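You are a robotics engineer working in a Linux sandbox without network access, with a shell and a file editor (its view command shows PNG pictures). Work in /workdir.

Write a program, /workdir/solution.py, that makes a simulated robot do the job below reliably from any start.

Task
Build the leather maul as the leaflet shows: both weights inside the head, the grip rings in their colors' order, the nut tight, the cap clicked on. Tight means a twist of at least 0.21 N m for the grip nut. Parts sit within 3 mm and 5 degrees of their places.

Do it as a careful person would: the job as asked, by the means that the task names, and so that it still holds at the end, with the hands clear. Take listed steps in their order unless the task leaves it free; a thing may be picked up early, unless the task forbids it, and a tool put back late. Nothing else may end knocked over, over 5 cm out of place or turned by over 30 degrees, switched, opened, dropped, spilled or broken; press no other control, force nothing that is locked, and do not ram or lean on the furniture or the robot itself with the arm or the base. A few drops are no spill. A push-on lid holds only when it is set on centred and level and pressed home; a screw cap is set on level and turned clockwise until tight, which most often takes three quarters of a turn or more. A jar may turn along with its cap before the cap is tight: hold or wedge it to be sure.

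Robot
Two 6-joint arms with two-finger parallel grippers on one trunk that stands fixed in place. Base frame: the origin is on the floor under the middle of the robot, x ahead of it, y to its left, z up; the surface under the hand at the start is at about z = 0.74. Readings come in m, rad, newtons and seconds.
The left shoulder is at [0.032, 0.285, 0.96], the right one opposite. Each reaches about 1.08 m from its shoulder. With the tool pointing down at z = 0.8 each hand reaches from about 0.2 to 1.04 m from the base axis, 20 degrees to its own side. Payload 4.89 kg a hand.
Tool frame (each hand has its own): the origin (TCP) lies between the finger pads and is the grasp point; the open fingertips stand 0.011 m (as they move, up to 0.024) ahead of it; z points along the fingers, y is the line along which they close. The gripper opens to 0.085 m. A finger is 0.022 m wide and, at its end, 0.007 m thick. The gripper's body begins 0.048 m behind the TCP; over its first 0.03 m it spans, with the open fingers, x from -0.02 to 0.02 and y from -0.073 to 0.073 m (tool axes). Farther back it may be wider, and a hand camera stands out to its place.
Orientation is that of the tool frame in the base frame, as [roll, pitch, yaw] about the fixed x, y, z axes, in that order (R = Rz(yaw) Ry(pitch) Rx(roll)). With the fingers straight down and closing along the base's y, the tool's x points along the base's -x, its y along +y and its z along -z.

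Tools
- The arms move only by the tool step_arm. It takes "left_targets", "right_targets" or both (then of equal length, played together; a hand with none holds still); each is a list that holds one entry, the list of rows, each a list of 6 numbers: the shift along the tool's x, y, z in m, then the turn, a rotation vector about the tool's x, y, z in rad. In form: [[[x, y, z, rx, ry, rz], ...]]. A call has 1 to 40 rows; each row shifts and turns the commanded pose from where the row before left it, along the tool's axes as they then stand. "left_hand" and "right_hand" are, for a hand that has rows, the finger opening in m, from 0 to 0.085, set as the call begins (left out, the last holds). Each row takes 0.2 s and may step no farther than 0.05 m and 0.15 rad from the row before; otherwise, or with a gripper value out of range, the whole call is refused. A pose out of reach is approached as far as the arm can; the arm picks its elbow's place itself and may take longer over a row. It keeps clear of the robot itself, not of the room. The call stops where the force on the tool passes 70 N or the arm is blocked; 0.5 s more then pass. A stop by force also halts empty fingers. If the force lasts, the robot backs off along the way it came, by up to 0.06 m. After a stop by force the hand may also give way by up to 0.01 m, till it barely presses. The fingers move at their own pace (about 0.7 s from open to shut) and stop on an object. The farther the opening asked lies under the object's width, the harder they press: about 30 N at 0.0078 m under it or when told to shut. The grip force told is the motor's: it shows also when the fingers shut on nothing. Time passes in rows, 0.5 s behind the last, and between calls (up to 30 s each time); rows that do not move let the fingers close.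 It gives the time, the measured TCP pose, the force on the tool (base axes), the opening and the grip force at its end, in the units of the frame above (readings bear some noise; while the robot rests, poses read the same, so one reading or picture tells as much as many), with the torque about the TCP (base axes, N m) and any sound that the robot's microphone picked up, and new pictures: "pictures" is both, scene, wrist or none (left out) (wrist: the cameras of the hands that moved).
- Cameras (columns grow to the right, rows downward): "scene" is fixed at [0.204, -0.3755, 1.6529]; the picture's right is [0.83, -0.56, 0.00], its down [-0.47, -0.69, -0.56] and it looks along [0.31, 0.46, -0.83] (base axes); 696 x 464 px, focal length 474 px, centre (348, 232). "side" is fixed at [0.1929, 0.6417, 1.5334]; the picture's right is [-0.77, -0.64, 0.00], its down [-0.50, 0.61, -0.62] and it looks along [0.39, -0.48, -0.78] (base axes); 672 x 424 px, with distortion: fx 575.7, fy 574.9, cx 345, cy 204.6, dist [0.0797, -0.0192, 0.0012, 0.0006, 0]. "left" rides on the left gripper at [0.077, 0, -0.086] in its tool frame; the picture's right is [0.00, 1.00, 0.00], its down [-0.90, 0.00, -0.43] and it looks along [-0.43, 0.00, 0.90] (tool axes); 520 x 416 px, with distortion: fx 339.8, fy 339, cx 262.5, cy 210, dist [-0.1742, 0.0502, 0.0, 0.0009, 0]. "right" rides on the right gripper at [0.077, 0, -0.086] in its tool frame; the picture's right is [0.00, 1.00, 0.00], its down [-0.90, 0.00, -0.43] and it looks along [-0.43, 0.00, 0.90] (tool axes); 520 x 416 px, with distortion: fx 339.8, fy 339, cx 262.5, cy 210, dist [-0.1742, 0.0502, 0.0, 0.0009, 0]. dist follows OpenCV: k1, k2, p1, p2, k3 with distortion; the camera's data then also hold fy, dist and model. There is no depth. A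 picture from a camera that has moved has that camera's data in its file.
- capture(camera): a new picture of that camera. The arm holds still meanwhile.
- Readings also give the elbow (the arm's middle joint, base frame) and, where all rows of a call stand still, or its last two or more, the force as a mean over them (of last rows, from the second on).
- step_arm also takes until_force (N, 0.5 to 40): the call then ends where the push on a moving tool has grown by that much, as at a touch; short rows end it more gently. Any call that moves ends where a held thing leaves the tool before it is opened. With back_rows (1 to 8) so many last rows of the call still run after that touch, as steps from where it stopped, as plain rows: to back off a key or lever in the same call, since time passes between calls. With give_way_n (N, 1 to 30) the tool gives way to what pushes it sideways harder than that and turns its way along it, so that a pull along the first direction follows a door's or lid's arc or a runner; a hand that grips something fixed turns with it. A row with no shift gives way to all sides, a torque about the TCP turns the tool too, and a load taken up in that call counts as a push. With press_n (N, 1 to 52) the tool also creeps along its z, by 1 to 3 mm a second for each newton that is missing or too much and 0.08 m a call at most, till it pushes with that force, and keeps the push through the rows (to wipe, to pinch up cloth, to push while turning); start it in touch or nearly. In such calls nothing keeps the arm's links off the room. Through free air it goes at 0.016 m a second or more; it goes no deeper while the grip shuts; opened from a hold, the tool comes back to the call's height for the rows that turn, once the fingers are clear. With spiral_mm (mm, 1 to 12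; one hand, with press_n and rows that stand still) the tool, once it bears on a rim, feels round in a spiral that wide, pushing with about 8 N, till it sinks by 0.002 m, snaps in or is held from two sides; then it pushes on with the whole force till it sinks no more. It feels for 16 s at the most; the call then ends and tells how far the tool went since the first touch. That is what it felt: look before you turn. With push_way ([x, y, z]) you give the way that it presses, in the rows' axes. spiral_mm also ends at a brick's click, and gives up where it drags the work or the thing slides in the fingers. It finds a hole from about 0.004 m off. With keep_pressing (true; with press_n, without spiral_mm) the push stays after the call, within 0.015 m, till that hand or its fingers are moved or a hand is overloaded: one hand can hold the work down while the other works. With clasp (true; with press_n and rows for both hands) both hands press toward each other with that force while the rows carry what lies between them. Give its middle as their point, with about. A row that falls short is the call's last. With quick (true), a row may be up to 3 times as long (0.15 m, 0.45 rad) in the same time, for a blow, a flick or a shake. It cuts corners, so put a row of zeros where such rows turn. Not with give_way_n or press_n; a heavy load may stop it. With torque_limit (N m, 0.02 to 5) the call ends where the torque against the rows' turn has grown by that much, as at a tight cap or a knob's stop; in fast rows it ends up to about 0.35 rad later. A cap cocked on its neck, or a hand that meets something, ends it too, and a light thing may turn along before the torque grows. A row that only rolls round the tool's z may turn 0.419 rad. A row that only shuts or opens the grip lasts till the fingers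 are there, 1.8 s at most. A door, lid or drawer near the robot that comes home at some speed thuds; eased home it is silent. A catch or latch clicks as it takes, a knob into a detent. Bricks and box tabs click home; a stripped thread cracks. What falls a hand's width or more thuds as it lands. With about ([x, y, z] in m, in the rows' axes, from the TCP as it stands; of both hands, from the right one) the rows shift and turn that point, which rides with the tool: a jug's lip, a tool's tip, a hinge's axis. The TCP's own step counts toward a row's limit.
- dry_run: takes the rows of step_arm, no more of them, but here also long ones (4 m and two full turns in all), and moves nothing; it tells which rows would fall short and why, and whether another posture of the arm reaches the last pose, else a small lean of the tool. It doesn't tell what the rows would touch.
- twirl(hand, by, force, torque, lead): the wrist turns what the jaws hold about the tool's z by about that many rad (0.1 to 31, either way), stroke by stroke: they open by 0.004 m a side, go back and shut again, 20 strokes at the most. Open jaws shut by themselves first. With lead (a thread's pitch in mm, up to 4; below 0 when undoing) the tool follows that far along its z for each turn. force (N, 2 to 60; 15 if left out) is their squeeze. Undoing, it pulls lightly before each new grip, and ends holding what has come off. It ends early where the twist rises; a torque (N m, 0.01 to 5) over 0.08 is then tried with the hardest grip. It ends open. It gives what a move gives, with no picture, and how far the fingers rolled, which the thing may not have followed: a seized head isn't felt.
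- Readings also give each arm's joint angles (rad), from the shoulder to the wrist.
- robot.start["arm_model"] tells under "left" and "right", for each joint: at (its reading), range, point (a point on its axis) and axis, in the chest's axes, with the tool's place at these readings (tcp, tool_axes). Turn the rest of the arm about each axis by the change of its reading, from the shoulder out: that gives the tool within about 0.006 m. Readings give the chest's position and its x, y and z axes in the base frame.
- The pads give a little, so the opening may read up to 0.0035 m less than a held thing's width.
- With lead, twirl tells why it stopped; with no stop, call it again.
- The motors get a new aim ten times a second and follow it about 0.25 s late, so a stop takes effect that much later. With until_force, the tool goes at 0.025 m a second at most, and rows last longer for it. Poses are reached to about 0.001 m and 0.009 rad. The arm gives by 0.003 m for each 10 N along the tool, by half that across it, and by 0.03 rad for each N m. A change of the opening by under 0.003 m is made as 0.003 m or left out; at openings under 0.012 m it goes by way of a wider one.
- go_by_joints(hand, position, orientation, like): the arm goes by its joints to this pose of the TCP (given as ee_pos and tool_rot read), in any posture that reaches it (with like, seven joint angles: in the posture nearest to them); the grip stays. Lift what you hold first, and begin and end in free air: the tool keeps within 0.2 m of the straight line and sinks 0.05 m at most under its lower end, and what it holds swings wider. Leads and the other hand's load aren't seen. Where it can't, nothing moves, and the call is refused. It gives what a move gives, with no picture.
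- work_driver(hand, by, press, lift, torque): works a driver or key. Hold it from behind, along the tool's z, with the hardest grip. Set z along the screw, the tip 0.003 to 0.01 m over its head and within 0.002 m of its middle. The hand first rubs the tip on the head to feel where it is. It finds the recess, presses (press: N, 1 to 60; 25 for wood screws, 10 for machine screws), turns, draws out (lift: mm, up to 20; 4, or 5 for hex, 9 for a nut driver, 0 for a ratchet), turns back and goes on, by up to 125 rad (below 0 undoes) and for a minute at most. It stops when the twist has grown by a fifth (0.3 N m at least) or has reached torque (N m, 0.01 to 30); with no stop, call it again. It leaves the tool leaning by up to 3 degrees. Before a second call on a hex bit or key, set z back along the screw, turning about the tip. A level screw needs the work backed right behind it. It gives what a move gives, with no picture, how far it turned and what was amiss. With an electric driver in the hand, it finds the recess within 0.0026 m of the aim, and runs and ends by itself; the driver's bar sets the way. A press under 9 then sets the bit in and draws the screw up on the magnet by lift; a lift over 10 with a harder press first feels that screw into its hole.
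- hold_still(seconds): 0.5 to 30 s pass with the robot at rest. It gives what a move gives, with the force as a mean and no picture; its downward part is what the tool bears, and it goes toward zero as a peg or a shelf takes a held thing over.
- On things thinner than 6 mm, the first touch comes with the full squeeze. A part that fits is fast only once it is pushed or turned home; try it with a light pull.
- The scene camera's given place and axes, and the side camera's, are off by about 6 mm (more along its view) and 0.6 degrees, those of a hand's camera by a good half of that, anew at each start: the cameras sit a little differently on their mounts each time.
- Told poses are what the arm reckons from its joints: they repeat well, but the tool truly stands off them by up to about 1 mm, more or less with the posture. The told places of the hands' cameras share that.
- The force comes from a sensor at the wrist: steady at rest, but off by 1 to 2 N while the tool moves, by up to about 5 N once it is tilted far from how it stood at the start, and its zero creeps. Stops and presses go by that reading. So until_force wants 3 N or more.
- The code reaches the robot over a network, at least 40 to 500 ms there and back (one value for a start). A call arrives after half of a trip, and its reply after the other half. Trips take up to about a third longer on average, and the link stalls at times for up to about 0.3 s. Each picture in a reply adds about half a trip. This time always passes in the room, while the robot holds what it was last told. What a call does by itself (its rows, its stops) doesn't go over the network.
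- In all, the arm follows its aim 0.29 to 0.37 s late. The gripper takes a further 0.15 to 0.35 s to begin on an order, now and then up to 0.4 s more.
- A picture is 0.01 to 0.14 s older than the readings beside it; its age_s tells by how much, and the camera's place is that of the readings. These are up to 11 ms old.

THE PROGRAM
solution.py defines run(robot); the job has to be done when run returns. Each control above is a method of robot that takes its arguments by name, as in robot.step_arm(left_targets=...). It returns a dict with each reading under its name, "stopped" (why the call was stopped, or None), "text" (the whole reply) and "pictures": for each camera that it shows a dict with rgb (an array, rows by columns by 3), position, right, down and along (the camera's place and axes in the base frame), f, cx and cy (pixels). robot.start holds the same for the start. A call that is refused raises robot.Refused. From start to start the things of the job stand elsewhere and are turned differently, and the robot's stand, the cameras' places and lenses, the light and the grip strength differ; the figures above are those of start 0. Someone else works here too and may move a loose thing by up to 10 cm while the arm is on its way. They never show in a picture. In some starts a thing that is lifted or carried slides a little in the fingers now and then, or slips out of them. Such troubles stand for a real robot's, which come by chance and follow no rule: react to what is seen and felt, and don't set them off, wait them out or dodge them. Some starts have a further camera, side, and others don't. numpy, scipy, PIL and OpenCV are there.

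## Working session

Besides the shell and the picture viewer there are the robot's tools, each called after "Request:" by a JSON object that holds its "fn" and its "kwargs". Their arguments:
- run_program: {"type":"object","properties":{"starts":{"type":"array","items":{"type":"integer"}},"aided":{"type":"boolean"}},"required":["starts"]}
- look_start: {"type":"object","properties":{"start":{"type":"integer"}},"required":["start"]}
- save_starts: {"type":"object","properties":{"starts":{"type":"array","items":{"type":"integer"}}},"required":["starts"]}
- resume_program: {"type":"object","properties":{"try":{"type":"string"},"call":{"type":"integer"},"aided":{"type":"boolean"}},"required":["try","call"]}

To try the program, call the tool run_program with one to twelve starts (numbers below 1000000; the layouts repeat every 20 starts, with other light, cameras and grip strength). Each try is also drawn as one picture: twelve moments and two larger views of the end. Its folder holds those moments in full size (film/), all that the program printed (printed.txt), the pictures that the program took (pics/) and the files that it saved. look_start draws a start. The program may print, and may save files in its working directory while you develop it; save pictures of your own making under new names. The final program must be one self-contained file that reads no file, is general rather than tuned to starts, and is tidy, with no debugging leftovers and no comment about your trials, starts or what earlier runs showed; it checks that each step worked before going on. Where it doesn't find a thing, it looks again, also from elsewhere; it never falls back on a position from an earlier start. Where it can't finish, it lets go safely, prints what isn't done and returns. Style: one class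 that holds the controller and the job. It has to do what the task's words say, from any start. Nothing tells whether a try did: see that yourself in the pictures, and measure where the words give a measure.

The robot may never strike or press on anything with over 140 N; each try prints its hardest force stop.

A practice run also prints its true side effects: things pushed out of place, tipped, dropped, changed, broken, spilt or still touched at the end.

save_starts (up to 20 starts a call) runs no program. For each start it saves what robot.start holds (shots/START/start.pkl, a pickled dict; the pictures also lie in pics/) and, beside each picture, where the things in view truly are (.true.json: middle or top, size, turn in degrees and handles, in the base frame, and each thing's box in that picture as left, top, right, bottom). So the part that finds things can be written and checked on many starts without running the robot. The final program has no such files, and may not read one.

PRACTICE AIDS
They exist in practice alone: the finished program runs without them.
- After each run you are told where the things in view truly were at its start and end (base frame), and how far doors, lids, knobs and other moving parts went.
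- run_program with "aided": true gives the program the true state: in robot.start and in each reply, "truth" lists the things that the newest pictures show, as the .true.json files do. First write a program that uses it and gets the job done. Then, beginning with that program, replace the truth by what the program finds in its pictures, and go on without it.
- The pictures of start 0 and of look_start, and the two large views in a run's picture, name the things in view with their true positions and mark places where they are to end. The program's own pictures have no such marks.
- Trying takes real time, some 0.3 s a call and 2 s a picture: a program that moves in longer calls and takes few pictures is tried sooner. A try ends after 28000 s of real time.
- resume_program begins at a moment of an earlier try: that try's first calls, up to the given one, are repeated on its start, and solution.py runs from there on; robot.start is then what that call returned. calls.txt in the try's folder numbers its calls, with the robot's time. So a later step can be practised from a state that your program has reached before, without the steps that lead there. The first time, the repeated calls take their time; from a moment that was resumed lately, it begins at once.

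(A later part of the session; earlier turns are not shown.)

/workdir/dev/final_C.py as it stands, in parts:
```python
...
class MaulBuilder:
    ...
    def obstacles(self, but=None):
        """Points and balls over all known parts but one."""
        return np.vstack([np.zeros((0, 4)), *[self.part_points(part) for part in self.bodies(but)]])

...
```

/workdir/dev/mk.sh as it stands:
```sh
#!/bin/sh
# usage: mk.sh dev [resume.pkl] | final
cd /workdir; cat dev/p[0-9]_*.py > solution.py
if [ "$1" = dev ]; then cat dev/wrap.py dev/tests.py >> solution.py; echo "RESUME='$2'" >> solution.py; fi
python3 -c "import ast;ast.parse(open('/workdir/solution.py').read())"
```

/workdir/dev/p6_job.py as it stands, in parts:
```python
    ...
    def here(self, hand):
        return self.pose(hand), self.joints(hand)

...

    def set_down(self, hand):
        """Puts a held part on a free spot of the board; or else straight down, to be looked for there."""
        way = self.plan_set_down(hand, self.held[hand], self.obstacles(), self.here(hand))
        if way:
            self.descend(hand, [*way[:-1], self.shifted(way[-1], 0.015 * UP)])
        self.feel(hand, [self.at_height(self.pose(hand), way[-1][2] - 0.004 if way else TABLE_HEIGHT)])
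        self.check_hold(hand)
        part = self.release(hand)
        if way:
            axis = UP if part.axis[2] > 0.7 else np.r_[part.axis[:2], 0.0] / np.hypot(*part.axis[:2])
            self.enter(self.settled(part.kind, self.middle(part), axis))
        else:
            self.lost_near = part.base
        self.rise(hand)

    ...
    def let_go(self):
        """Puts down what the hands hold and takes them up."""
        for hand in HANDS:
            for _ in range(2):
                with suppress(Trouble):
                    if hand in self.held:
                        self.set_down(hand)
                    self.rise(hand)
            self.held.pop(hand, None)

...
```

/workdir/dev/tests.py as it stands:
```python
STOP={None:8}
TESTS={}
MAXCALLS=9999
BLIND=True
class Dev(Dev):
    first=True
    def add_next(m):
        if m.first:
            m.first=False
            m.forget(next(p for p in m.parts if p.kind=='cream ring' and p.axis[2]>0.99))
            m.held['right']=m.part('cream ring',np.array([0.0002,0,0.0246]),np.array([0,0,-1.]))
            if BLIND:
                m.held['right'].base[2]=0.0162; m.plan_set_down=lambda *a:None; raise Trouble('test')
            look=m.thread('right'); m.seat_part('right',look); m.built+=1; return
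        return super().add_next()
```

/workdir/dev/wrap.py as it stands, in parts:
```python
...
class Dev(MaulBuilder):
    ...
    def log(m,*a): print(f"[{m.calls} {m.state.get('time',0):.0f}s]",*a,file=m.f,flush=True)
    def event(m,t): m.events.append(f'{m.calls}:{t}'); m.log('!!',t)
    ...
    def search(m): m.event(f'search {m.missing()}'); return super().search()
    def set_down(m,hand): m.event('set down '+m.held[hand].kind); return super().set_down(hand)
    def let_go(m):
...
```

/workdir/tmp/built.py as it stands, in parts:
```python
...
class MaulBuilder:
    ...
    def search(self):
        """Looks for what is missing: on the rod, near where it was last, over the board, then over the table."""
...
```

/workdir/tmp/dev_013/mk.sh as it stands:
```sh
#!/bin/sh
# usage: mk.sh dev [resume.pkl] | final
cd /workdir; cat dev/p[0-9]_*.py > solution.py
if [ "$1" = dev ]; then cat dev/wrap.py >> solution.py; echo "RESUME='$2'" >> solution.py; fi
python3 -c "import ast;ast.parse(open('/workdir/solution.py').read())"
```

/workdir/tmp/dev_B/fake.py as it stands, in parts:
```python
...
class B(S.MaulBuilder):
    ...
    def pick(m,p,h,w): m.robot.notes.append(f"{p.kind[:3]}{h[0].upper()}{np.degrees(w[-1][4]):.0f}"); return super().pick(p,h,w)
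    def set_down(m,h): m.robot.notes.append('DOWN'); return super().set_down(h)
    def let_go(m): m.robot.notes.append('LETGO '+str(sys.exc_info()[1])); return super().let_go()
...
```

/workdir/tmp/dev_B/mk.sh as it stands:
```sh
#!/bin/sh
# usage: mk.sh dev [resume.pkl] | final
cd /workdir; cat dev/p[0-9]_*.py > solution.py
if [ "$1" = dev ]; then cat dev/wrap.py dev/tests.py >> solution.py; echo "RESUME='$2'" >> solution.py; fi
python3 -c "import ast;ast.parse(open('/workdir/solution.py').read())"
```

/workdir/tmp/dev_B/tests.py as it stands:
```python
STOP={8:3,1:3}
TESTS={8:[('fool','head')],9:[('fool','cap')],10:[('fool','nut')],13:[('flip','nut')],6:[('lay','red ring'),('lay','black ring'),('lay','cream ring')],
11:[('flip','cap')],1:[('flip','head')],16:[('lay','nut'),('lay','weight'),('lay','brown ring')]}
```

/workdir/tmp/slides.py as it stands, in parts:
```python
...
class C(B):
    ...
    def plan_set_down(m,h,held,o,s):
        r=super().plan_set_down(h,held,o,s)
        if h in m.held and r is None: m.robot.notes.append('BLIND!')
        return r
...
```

```bash
cd /workdir && cut -c1-230 runs/032_start315/log.txt | head -50; sed -i 's/^BLIND=False/BLIND=True/' dev/tests.py; sh dev/mk.sh dev /workdir/runs/030_start315/c118.pkl
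```

```text
[119 401s]     r 2  [ 0.6187  0.1687  1.0283 -0.2656 -0.009 ] F [0.7, -0.1, -0.6] tq -0.02 op 0.0328 28.3 
[120 402s] held 0.65 slid [-0.5 -0.1 -8.7] err [ 0.9 -0.5  0.1] tilt 0.7/0
[120 402s] maul True 0.66 moved [-0.7  1.9  0. ] err [ 0.4 -0.8  0.2] tilt 0.0/0
[120 402s] !! TROUBLE the cream ring could not be brought to the rod
[120 402s] !! set down cream ring
[121 406s]     r 7  [ 0.6972 -0.0734  1.029  -0.2566  0.007 ] F [0.0, 0.2, -0.1] tq -0.01 op 0.0328 28.1 
[122 414s]     r 40 {'until_force': 8} [ 0.6971 -0.0738  0.8327 -0.2656 -0.005 ] F [0.4, 0.5, 0.2] tq -0.01 op 0.0328 28.2 
[123 417s]     r 9 {'until_force': 8} [ 0.697  -0.0738  0.7887 -0.2656 -0.005 ] F [0.5, -0.2, 0.3] tq -0.02 op 0.0328 27.4 
[124 419s]     r 4 {'until_force': 4.0} [ 0.6968 -0.0739  0.7757 -0.2656 -0.005 ] F [0.8, 0.2, 1.1] tq -0.02 op 0.0328 27.4 stopped in row 4 (right hand): the force on the tool changed by as much as was asked; the commanded pose n
[125 420s]     r 2  [ 0.6967 -0.0739  0.7757 -0.2656 -0.005 ] F [0.7, -0.1, -0.1] tq -0.02 op 0.0475 0.1 
[126 422s]     r 6  [ 0.6977 -0.073   1.0291 -0.2656 -0.004 ] F [0.2, -0.3, -0.7] tq -0.03 op 0.0475 0.0 
[126 422s] ===== pick cream ring right [-15.   0.] [ 0.6971 -0.0741  0.7522] [0. 0. 1.]
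[127 424s]     r 2  [ 0.6966 -0.0736  1.0286 -0.2656 -0.004 ] F [0.3, 0.1, 0.1] tq -0.02 op 0.0475 0.0 
[128 433s]     r 39 {'until_force': 8} [ 0.6964 -0.0737  0.8378 -0.2566  0.005 ] F [0.3, -0.3, 0.9] tq -0.01 op 0.0475 0.1 
[129 434s] review cream ring 0.815847365109869 err [ 1.2 -0.5 -0.2] tilt 0.0/0
[130 438s]     r 13 {'until_force': 8} [ 0.6964 -0.0746  0.777  -0.2566  0.005 ] F [-0.2, 0.0, 0.5] tq -0.02 op 0.0475 0.1 
[131 438s] review cream ring 0.7741132753176463 err [ 1.2 -0.4 -0.2] tilt 0.0/0
[132 440s]     r 1 {'until_force': 8} [ 0.6975 -0.0738  0.7769 -0.2656 -0.002 ] F [0.6, 0.5, 0.0] tq -0.01 op 0.0475 0.1 
[133 442s]     r 2  [ 0.6974 -0.0737  0.7769 -0.2656 -0.002 ] F [0.1, 0.6, -0.1] tq -0.01 op 0.0328 27.6 
[134 446s]     r 13  [ 0.6167  0.1699  1.0294 -0.2656  0.    ] F [0.4, 0.2, 0.0] tq -0.05 op 0.0328 27.7 
[135 447s] held 0.62 slid [ 0.1 -0.  -0.3] err [ 0.6 -0.1  0.6] tilt 0.5/1
[135 447s] maul True 0.65 moved [ 0.2 -0.2  0. ] err [ 0.6 -1.   0.2] tilt 0.0/0
[136 449s]     r 2  [ 0.6062  0.1743  1.0105 -0.2566 -0.007 ] F [0.5, 0.5, 0.7] tq 0.0 op 0.0328 27.6 
[137 453s]     r 17 {'until_force': 4.0} [ 0.6059  0.1734  0.9285 -0.2656 -0.005 ] F [-0.5, 1.3, 0.9] tq -0.01 op 0.0328 28.0 
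[137 453s] lower met None aim 0.1527
[139 456s]     r 2  [ 0.6057  0.1737  0.9284 -0.2656 -0.005 ] F [0.5, 0.3, 0.4] tq -0.02 op 0.048 0.0 
[140 457s]     r 3  [ 0.6053  0.1735  1.029  -0.2656 -0.007 ] F [-0.5, 0.3, -0.5] tq -0.03 op 0.048 0.0 
[141 458s]     r 1  [ 0.618   0.1713  1.0293 -0.2566 -0.005 ] F [-0.3, 0.3, 0.1] tq -0.03 op 0.048 0.0 
[142 459s] maul True 0.63 moved [ 0.2 -0.   0. ] err [0.8 0.  0.2] tilt 0.0/0
[142 459s] seat cream ring 0.63 2.4 0.1071 err [0.8 0.  1.9] tilt 0.0/0
[142 459s] ===== pick red ring right [0. 0.] [ 0.7998 -0.2042  0.7522] [0. 0. 1.]
[143 464s]     r 10  [ 0.7991 -0.2037  1.0293 -0.0056  0.004 ] F [0.4, 0.4, 0.1] tq 0.0 op 0.048 0.1 
[144 474s]     r 39 {'until_force': 8} [ 0.7989 -0.2053  0.8385  0.0036  0.    ] F [-0.1, 0.6, 0.2] tq -0.03 op 0.048 0.1 
[145 475s] review red ring 0.8333364038734867 err [ 0.7 -0.3 -0.2] tilt 0.0/0
[146 478s]     r 13 {'until_force': 8} [ 0.7999 -0.2048  0.7779  0.0036 -0.007 ] F [0.0, -0.1, 0.1] tq -0.02 op 0.048 0.0 
[147 480s] review red ring 0.7722397529386612 err [ 0.9 -0.4 -0.2] tilt 0.0/0
[148 481s]     r 1 {'until_force': 8} [ 0.7995 -0.2039  0.7771 -0.0046  0.005 ] F [0.3, 0.5, 0.9] tq -0.02 op 0.048 0.0 
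[149 483s]     r 2  [ 0.7996 -0.2039  0.7771 -0.0046  0.005 ] F [0.5, 0.1, 1.1] tq -0.01 op 0.0332 27.7 
[150 488s]     r 17  [0.617  0.1739 1.028  0.0036 0.005 ] F [1.1, -0.3, -0.4] tq -0.02 op 0.0328 26.8 
[151 489s] held 0.76 slid [-0.2 -0.1 -0.3] err [ 0.5 -0.3 -0.1] tilt 0.4/0
[151 489s] maul True 0.63 moved [-0.1  0.1  0. ] err [0.7 0.1 0.2] tilt 0.0/0
[152 490s]     r 2  [ 0.6051  0.1742  1.0112  0.0036 -0.004 ] F [0.0, 0.0, 0.1] tq -0.02 op 0.0328 27.4 
[153 494s]     r 16 {'until_force': 4.0} [ 0.6055  0.1741  0.9347 -0.0056  0.    ] F [-0.7, 0.9, 0.8] tq -0.02 op 0.0328 27.4 
[153 494s] lower met None aim 0.158
[155 497s]     r 2  [ 0.6056  0.174   0.9347 -0.0056  0.    ] F [0.0, 0.3, 0.8] tq -0.02 op 0.048 0.0 
[156 499s]     r 3  [ 0.6056  0.173   1.0291 -0.0056 -0.002 ] F [0.4, 0.7, 0.1] tq -0.02 op 0.048 0.0 
[157 500s]     r 1  [0.618  0.1744 1.0299 0.0036 0.005 ] F [-0.2, 0.5, -0.2] tq -0.03 op 0.048 0.0 
[158 501s] maul True 0.66 moved [ 0.2 -0.2  0. ] err [ 0.9 -0.1  0.2] tilt 0.0/0
[158 501s] seat red ring 0.77 -0.4 0.1176 err [ 0.9 -0.1 -0.6] tilt 0.0/0
```

Request:
{"fn": "resume_program", "kwargs": {"try": "runs/028_start315", "call": 130, "aided": true}}

```text
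start 315: the program ran to its end; ended at 471 s after 27 calls; force stops 0; side effects: none; picture: runs/033_start315/film.png
truly, at the start (base frame, m): maul core middle [0.604, 0.175, 0.863], turned 115.0 degrees; maul weight middle [0.56, 0.056, 0.762], turned -168.0 degrees; maul weight middle [0.625, 0.295, 0.762], turned -90.0 degrees; maul head middle [0.571, 0.445, 0.782], turned 126.0 degrees; brass collar middle [0.716, 0.206, 0.757], turned 11.0 degrees; black grip ring middle [0.809, -0.122, 0.759], turned 59.0 degrees; brown grip ring middle [0.579, -0.208, 0.759], turned -180.0 degrees; cream grip ring middle [0.718, -0.141, 0.759], turned -16.0 degrees; red grip ring middle [0.631, 0.02, 0.759], turned -27.0 degrees; red grip ring middle [0.799, -0.204, 0.759], turned -161.0 degrees; cream grip ring middle [0.522, -0.109, 0.755], turned -50.0 degrees; brown grip ring middle [0.832, 0.176, 0.759], turned 127.0 degrees; black grip ring middle [0.597, -0.259, 0.759], turned 167.0 degrees; pommel disc middle [0.729, 0.107, 0.757], turned 104.0 degrees; grip nut middle [0.677, 0.306, 0.759], turned -172.0 degrees; end cap middle [0.779, 0.014, 0.76], turned -158.0 degrees
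truly, at the end (base frame, m): maul core middle [0.605, 0.175, 0.863], turned 114.0 degrees; maul head middle [0.605, 0.174, 0.79], turned 126.0 degrees; brass collar middle [0.605, 0.175, 0.825], turned -3.0 degrees; black grip ring middle [0.809, -0.122, 0.759], turned 59.0 degrees; brown grip ring middle [0.605, 0.175, 0.85], turned 150.0 degrees; cream grip ring middle [0.605, 0.175, 0.864], turned -1.0 degrees; red grip ring middle [0.631, 0.02, 0.759], turned -27.0 degrees; red grip ring middle [0.605, 0.175, 0.877], turned -167.0 degrees; cream grip ring middle [0.522, -0.109, 0.755], turned -50.0 degrees; brown grip ring middle [0.832, 0.176, 0.759], turned 127.0 degrees; black grip ring middle [0.605, 0.174, 0.837], turned 128.0 degrees; pommel disc middle [0.729, 0.107, 0.757], turned 104.0 degrees; grip nut middle [0.677, 0.306, 0.759], turned -173.0 degrees; end cap middle [0.779, 0.014, 0.76], turned -158.0 degrees; maul board middle [0.695, 0.09, 0.746], turned -90.0 degrees; maul leaflet middle [0.967, 0.099, 0.873], turned -89.0 degrees
built 8 tight False t 471 cpu 6 118:TROUBLE test; 118:set down cream ring; 121:search ['cream ring']
```

```bash
cd /workdir && cut -c1-230 runs/033_start315/log.txt | head -40
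```

```text
[118 407s] !! TROUBLE test
[118 407s] !! set down cream ring
[119 408s]     r 38 {'until_force': 4.0} [ 0.6057  0.1747  0.9257 -0.2566  0.    ] F [0.7, -0.1, 0.9] tq -0.03 op 0.0328 27.5 stopped in row 2 (right hand): the force on the tool changed by as much as was asked; the commanded pose
[120 410s]     r 2  [ 0.6058  0.1747  0.9257 -0.2566  0.005 ] F [0.6, 0.3, 0.7] tq -0.01 op 0.0475 0.0 
[121 411s]     r 3  [ 0.6048  0.174   1.0286 -0.2566  0.002 ] F [0.1, 0.2, -0.6] tq -0.03 op 0.0475 0.1 
[121 411s] !! search ['cream ring']
[122 413s]     r 4  [ 0.6059  0.073   1.0529 -0.0012  0.264 ] F [0.6, 0.5, 0.5] tq -0.01 op 0.0851 0.1 
[123 414s] maul True 0.58 moved [-0.4  1.9  0. ] err [ 0.7 -0.7  0.2] tilt 0.0/0
[123 414s] seat cream ring 0.78 1.5 0.1061 err [ 0.7 -0.7  1. ] tilt 0.0/0
[124 417s]     r 13  [ 0.4988 -0.469   1.07    0.0006 -0.    ] F [0.5, 0.5, -0.6] tq -0.04 op 0.0851 0.1 
[125 420s]     l 7  [ 0.6055  0.1753  1.0521 -0.8744  0.264 ] F [-0.5, -0.7, 0.7] tq -0.03 op 0.0851 0.0 
[127 426s]     l 15  [0.6054 0.1739 1.0523 0.8763 0.262 ] F [-0.4, 0.5, 0.1] tq 0.03 op 0.0851 0.1 
[128 427s] stock 2 views 0 s missing [] []
[129 430s]     l 8  [ 0.4998  0.4708  1.0706 -0.0006  0.006 ] F [0.1, 0.1, -0.2] tq -0.01 op 0.0851 0.1 
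[129 430s] ===== pick red ring right [0. 0.] [ 0.7998 -0.2042  0.7522] [0. 0. 1.]
[130 435s]     r 9  [ 0.7996 -0.2067  1.0296 -0.0016  0.    ] F [0.0, 0.0, 0.0] tq -0.04 op 0.0484 0.1 
[131 444s]     r 39 {'until_force': 8} [ 0.8003 -0.2017  0.8381 -0.0006  0.002 ] F [0.2, 0.5, 0.3] tq -0.01 op 0.0484 0.1 
[132 446s] review red ring 0.8341671783021571 err [ 1.  -0.5 -0.2] tilt 0.0/0
[133 449s]     r 13 {'until_force': 8} [ 0.8003 -0.2038  0.7769 -0.0006  0.002 ] F [0.0, 0.1, 0.5] tq -0.01 op 0.0484 0.0 
[134 450s] review red ring 0.774211222040071 err [ 0.9 -0.2 -0.2] tilt 0.0/0
[135 452s]     r 1 {'until_force': 8} [ 0.7995 -0.2043  0.7772 -0.0006 -0.    ] F [-0.1, 0.5, 0.2] tq -0.02 op 0.0484 0.1 
[136 453s]     r 2  [ 0.7995 -0.2045  0.7771 -0.0016  0.005 ] F [-0.2, 0.2, 0.4] tq -0.02 op 0.0332 27.9 
[137 458s]     r 17  [ 0.6168  0.1755  1.0277 -0.0004  0.002 ] F [0.5, -0.3, 0.3] tq -0.02 op 0.0332 27.8 
[138 459s] held 0.75 slid [-0.1 -0.2 -0.1] err [ 0.6 -0.   0.8] tilt 0.2/0
[138 459s] maul True 0.62 moved [-0.1  0.1  0. ] err [ 0.6 -0.6  0.2] tilt 0.0/0
[139 461s]     r 2  [ 0.6044  0.1742  1.0106 -0.0026 -0.003 ] F [0.5, 1.0, -0.4] tq -0.01 op 0.0332 27.7 
[140 465s]     r 16 {'until_force': 4.0} [ 0.6051  0.1748  0.9354  0.0066 -0.004 ] F [-0.5, 0.2, -0.5] tq -0.02 op 0.0332 27.4 
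[140 465s] lower met None aim 0.158
[142 468s]     r 2  [ 0.6051  0.1748  0.9356  0.0066 -0.004 ] F [-0.4, 0.5, -0.1] tq -0.02 op 0.0484 0.0 
[143 469s]     r 3  [ 0.6048  0.1744  1.0297  0.0066 -0.004 ] F [0.1, 0.3, -0.4] tq -0.04 op 0.0484 0.0 
[144 470s]     r 1  [0.6176 0.1748 1.0292 0.0006 0.009 ] F [-0.1, 0.1, -0.1] tq -0.03 op 0.0484 0.1 
[145 471s] maul True 0.65 moved [ 0.  -0.2  0. ] err [ 0.6 -0.8  0.2] tilt 0.0/0
[145 471s] seat red ring 0.78 -0.0 0.118 err [ 0.6 -0.8 -0.2] tilt 0.0/0
```

```bash
cd /workdir && python3 - <<'E'
import glob,re,numpy as np,collections
S=collections.defaultdict(list); H=collections.defaultdict(list); M=[]; RV=collections.defaultdict(list)
for f in sorted(glob.glob('runs/0[12][0-9]_*/log.txt')+glob.glob('runs/03*/log.txt')):
    if int(f[5:8])<15: continue
    k=None
    for l in open(f):
        m=re.search(r'===== pick (\D+?) (left|right)',l)
        if m: k=m.group(1)
        m=re.search(r'\] seat (\D+) ([\d.]+) (-?[\d.]+) ',l)
        if m and m.group(1)!='nut': S[m.group(1)].append((float(m.group(2)),float(m.group(3)),f[5:-8]))
        m=re.search(r'\] held ([\d.]+)',l)
        if m: H[k].append(float(m.group(1)))
        m=re.search(r'\] maul (\w+) ([\d.]+)',l)
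        if m: M.append((float(m.group(2)),m.group(1),k,f[5:-8]))
        m=re.search(r'\] review (\D+) ([\d.]+)',l)
        if m: RV[m.group(1)].append(float(m.group(2)))
for k,v in S.items():
    v.sort(); d=np.array([x[1] for x in v]); print('seat',k,len(v),v[:3],'dz',np.percentile(d,[0,2,50,98,100]).round(1))
for k,v in H.items(): print('held',k,len(v),np.sort(v)[:4],'review',np.round(np.sort(RV[k])[:5],2))
M.sort(); print(len(M),M[:14])
E
for s in 305 307 308 309 310 311 314 316 317 318 319; do echo $s $(wc -l < runs/028_start$s/calls.txt) $(grep -vc "step_arm" runs/028_start$s/calls.txt) $(ls runs/028_start$s/pics/*.png | wc -l); done
```

```text
seat weight 84 [(0.49, -0.4, '030_start315'), (0.53, 0.4, '016_start77'), (0.54, 1.2, '027_start150')] dz [-6.4 -0.9  0.4  1.7  2.8]
seat head 40 [(0.58, 0.0, '026_start130'), (0.59, -0.4, '015_start40'), (0.59, -0.4, '026_start120')] dz [-1.2 -0.6  0.   0.9  1.2]
seat collar 37 [(0.59, 0.4, '016_start70'), (0.62, -0.0, '016_start60'), (0.63, -1.2, '026_start120')] dz [-1.2 -1.2 -0.4  0.4  0.4]
seat black ring 69 [(0.7, -0.8, '026_start128'), (0.7, 0.0, '027_start150'), (0.7, 0.4, '016_start77')] dz [-13.7  -9.4  -0.4   1.9   2.4]
seat brown ring 65 [(0.63, -1.2, '015_start44'), (0.66, 0.0, '026_start41'), (0.67, 0.0, '026_start32')] dz [-2.8 -1.2  0.   1.9  2.4]
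seat cream ring 67 [(0.53, 0.4, '016_start67'), (0.54, 1.6, '016_start66'), (0.56, 2.8, '015_start45')] dz [-1.2 -0.4  0.8  2.3  2.8]
seat red ring 66 [(0.7, -0.4, '026_start123'), (0.72, -0.4, '016_start67'), (0.73, -1.2, '016_start66')] dz [-3.6 -2.8 -0.4  1.2  1.2]
seat pommel 31 [(0.52, 1.6, '016_start67'), (0.58, 1.6, '015_start47'), (0.63, 0.4, '026_start120')] dz [-2.  -1.8  0.4  1.6  1.6]
seat cap 28 [(0.82, 0.0, '026_start46'), (0.83, 0.4, '026_start120'), (0.84, -0.4, '015_start54')] dz [-0.8 -0.6  0.   0.4  0.4]
held weight 90 [0.67 0.68 0.68 0.68] review [0.13 0.14 0.14 0.16 0.17]
held head 43 [0.47 0.54 0.54 0.55] review [0.03 0.08 0.1  0.32 0.54]
held collar 38 [0.69 0.69 0.69 0.7 ] review [0.53 0.67 0.67 0.67 0.68]
held black ring 68 [0.67 0.69 0.72 0.74] review [0.51 0.51 0.56 0.58 0.59]
held brown ring 70 [0.65 0.68 0.68 0.69] review [0.53 0.64 0.64 0.65 0.65]
held cream ring 67 [0.57 0.59 0.62 0.62] review [0.58 0.7  0.72 0.73 0.73]
held red ring 67 [0.67 0.69 0.7  0.71] review [0.64 0.68 0.69 0.73 0.73]
held pommel 32 [0.58 0.58 0.6  0.64] review [0.08 0.4  0.45 0.45 0.47]
held nut 30 [0.53 0.57 0.58 0.59] review [0.02 0.12 0.22 0.3  0.32]
held cap 28 [0.75 0.81 0.82 0.84] review [0.09 0.1  0.26 0.29 0.4 ]
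held None 1 [0.65] review []
305 348 6 88
307 366 6 92
308 353 6 87
309 335 6 88
310 316 6 82
311 317 6 82
314 351 6 87
316 320 6 84
317 371 7 84
318 417 7 96
319 349 6 89Traceback (most recent call last):
  File "<stdin>", line 20, in <module>
TypeError: '<' not supported between instances of 'NoneType' and 'str'
```

```bash
cd /workdir && python3 - <<'E'
def sub(p,old,new):
    s=open(p).read(); assert s.count(old)==1,(p,old); open(p,'w').write(s.replace(old,new))
sub('dev/p6_job.py','''    def set_down(self, hand):
''','''    def set_down(self, hand, on_spot=True):
''')
sub('dev/p6_job.py','''        way = self.plan_set_down(hand, self.held[hand], self.obstacles(), self.here(hand))
''','''        way = on_spot and self.plan_set_down(hand, self.held[hand], self.obstacles(), self.here(hand))
''')
sub('dev/p6_job.py','''            for _ in range(2):
                with suppress(Trouble):
                    if hand in self.held:
                        self.set_down(hand)
''','''            for on_spot in (True, True, False):
                with suppress(Trouble):
                    if hand in self.held:
                        self.set_down(hand, on_spot)
''')
sub('dev/wrap.py',"def set_down(m,hand): m.event('set down '+m.held[hand].kind); return super().set_down(hand)","def set_down(m,hand,*a): m.event('set down '+m.held[hand].kind); return super().set_down(hand,*a)")
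sub('dev/fake.py',"def set_down(m,h): m.robot.notes.append('DOWN'); return super().set_down(h)","def set_down(m,h,*a): m.robot.notes.append('DOWN'); return super().set_down(h,*a)")
E
printf 'STOP={}\nTESTS={}\nMAXCALLS=9999\n' > dev/tests.py; sh dev/mk.sh final; python3 dev/lint.py; diff dev/final_C.py solution.py; cp solution.py dev/final_D.py
export SEED=200; (OMP_NUM_THREADS=1 timeout 560 python3 tmp/slides.py 7 4 12 > tmp/s1.txt 2>&1 &  sleep 3; OMP_NUM_THREADS=1 timeout 560 python3 tmp/slides.py 19 13 14 15 > tmp/s2.txt 2>&1; wait); cat tmp/s1.txt tmp/s2.txt | cut -c1-150;  grep -c BLIND tmp/s1.txt tmp/s2.txt
```

```text
1696 lines
6a7
> from itertools import product
106a108
> EASY_REACH = 0.75
1270,1271c1272,1277
<         """The way to the look pose and the height at which to let a part go on the rod; None if there is none."""
<         seat, opening, options = self.seat(self.built), self.width(held.kind) + PLAY, []
---
>         """The way to the look pose and the height at which to let a part go on the rod; None if there is none.
> 
>         The cap has to go all the way to its seat between shut fingers.
>         """
>         seat, options = self.seat(self.built), []
>         opening = self.width(held.kind) + (0.0 if held.kind == "cap" else PLAY)
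1300c1306,1309
<         """The way to a pose, at this lean, that rests a held part on a free spot; or None."""
---
>         """The way to a pose, at this lean, that rests a held part on a free spot; or None.
> 
>         A part that is in the hand may have slid up the pads, and then has to be let go just above the spot.
>         """
1302,1312c1311,1323
<         away_from = self.in_base(held, start[0][:3], self.axes(start[0])).base
<         for spot in self.free_spots(RADIUS[held.kind], away_from)[:6]:
<             for yaw in sorted(YAWS[::2], key=lambda angle: abs(angle - 0.7 * start[0][3])):
<                 pose = np.r_[0.0, 0.0, 0.0, yaw, lean]
<                 axes = self.axes(pose)
<                 pose[:3] = spot - np.r_[(axes @ self.middle(held))[:2], np.min(load[:, :3] @ axes[2])]
<                 room = self.gap(hand, pose, opening, obstacles, load=load)
<                 if room > MIN_GAP and self.pad_height(pose, opening) > -0.003:
<                     found = self.route(hand, pose, opening, obstacles, load, start)
<                     if found:
<                         return found[0]
---
>         shoulder = self.chain(hand, start[1])[0][0]
>         spots = self.free_spots(RADIUS[held.kind], self.in_base(held, start[0][:3], self.axes(start[0])).base)
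>         spots = sorted(spots, key=lambda spot: np.linalg.norm((spot - shoulder)[:2]) > EASY_REACH)[:6]
>         yaws = sorted(YAWS[::2], key=lambda angle: abs(angle - 0.7 * start[0][3]))
>         for above, spot, yaw in product((0.0, 0.005, 0.01, 0.015) if hand in self.held else (0.0,), spots, yaws):
>             pose = np.r_[0.0, 0.0, 0.0, yaw, lean]
>             axes = self.axes(pose)
>             pose[:3] = spot - np.r_[(axes @ self.middle(held))[:2], np.min(load[:, :3] @ axes[2]) - above]
>             room = self.gap(hand, pose, opening, obstacles, load=load)
>             if room > MIN_GAP and self.pad_height(pose, opening) > -0.003:
>                 found = self.route(hand, pose, opening, obstacles, load, start)
>                 if found:
>                     return found[0]
1405,1407c1416,1418
<     def set_down(self, hand):
<         """Puts a held part on a free spot of the board, or else straight down."""
<         way = self.plan_set_down(hand, self.held[hand], self.obstacles(), self.here(hand))
---
>     def set_down(self, hand, on_spot=True):
>         """Puts a held part on a free spot of the board; or else straight down, to be looked for there."""
>         way = on_spot and self.plan_set_down(hand, self.held[hand], self.obstacles(), self.here(hand))
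1413,1414c1424,1428
<         axis = UP if part.axis[2] > 0.7 else np.r_[part.axis[:2], 0.0] / np.hypot(*part.axis[:2])
<         self.enter(self.settled(part.kind, self.middle(part), axis))
---
>         if way:
>             axis = UP if part.axis[2] > 0.7 else np.r_[part.axis[:2], 0.0] / np.hypot(*part.axis[:2])
>             self.enter(self.settled(part.kind, self.middle(part), axis))
>         else:
>             self.lost_near = part.base
1438c1452
<             for _ in range(2):
---
>             for on_spot in (True, True, False):
1441c1455
<                         self.set_down(hand)
---
>                         self.set_down(hand, on_spot)
1448,1449c1462,1466
<         """Takes the held part over the rod's tip and measures both; gives the yaw and the height to let go at."""
<         for _ in range(3):
---
>         """Takes the held part over the rod's tip and measures both, till they are as the plan took them to be.
> 
>         Gives the look pose and the height to let go at.
>         """
>         for _ in range(4):
1458a1476
>             slid = np.linalg.norm(held.base - self.held[hand].base)
1464c1482
<             if np.linalg.norm(self.core.base - stood) < 0.008:
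---
>             if slid < 0.0025 and np.linalg.norm(self.core.base - stood) < 0.008:
1637,1638c1655,1656
<         """Looks for whatever is lost, then has one go at what comes next."""
<         if self.lost_near is not None or self.needed():
---
>         """Looks for whatever is lost, the next part's twin included, then has one go at what comes next."""
>         if self.lost_near is not None or {"core", ORDER[self.built]} & set(self.missing()):
7 15 sim 649 cpu 74 corR35 DOWN weiL53 (6,-6) fall8 weiL53 (4,5) heaL53 (0,-5) colR53 (4,5) blaL53 (-7,0) broR53 (-6,8) creR0 (4,5) redL15 (6,-6) redR
4 15 sim 635 cpu 35 weiL53 (4,5) weiL53 (7,0) heaL53 (0,-5) colL53 (4,5) blaL53 (0,-11) broR53 (-7,0) creR0 (-7,0) redR0 (0,-11) redR0 (7,0) creR0 (0,
12 15 sim 657 cpu 48 weiL53 (0,-8) fall8 weiL53 (-7,0) heaL53 (4,5) colL53 (6,-6) fall8 blaL53 (6,-6) broR53 (7,0) creR0 (0,-8) LETGO the cream ring c
19 15 sim 611 cpu 34 weiL53 (0,-8) fall8 weiL53 (-6,8) heaL53 (-6,8) colR53 (6,-6) fall8 blaL53 (6,-6) broR15 (4,5) creR0 (7,0) redR0 (0,-14) redR0 (0
13 15 sim 606 cpu 39 weiL53 (0,-8) fall8 weiL53 (-6,8) heaL53 (-6,-6) colR53 (-6,8) blaR53 (0,-11) broR53 (-6,-6) creR0 (0,-8) LETGO the cream ring co
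14 15 sim 653 cpu 36 weiL53 (-6,-6) weiL45 DOWN weiL53 (-6,-6) heaL53 (0,-8) colL53 (0,-8) fall8 blaL53 (7,0) broR53 (0,-5) creR0 (0,-8) LETGO the cre
15 15 sim 672 cpu 31 weiL53 (0,-5) weiL53 (0,-14) heaL53 (0,-11) colL53 (0,-8) fall8 blaR53 (-7,0) broR53 (0,-14) creR0 (0,-14) LETGO the cream ring c
tmp/s1.txt:0
tmp/s2.txt:0
```

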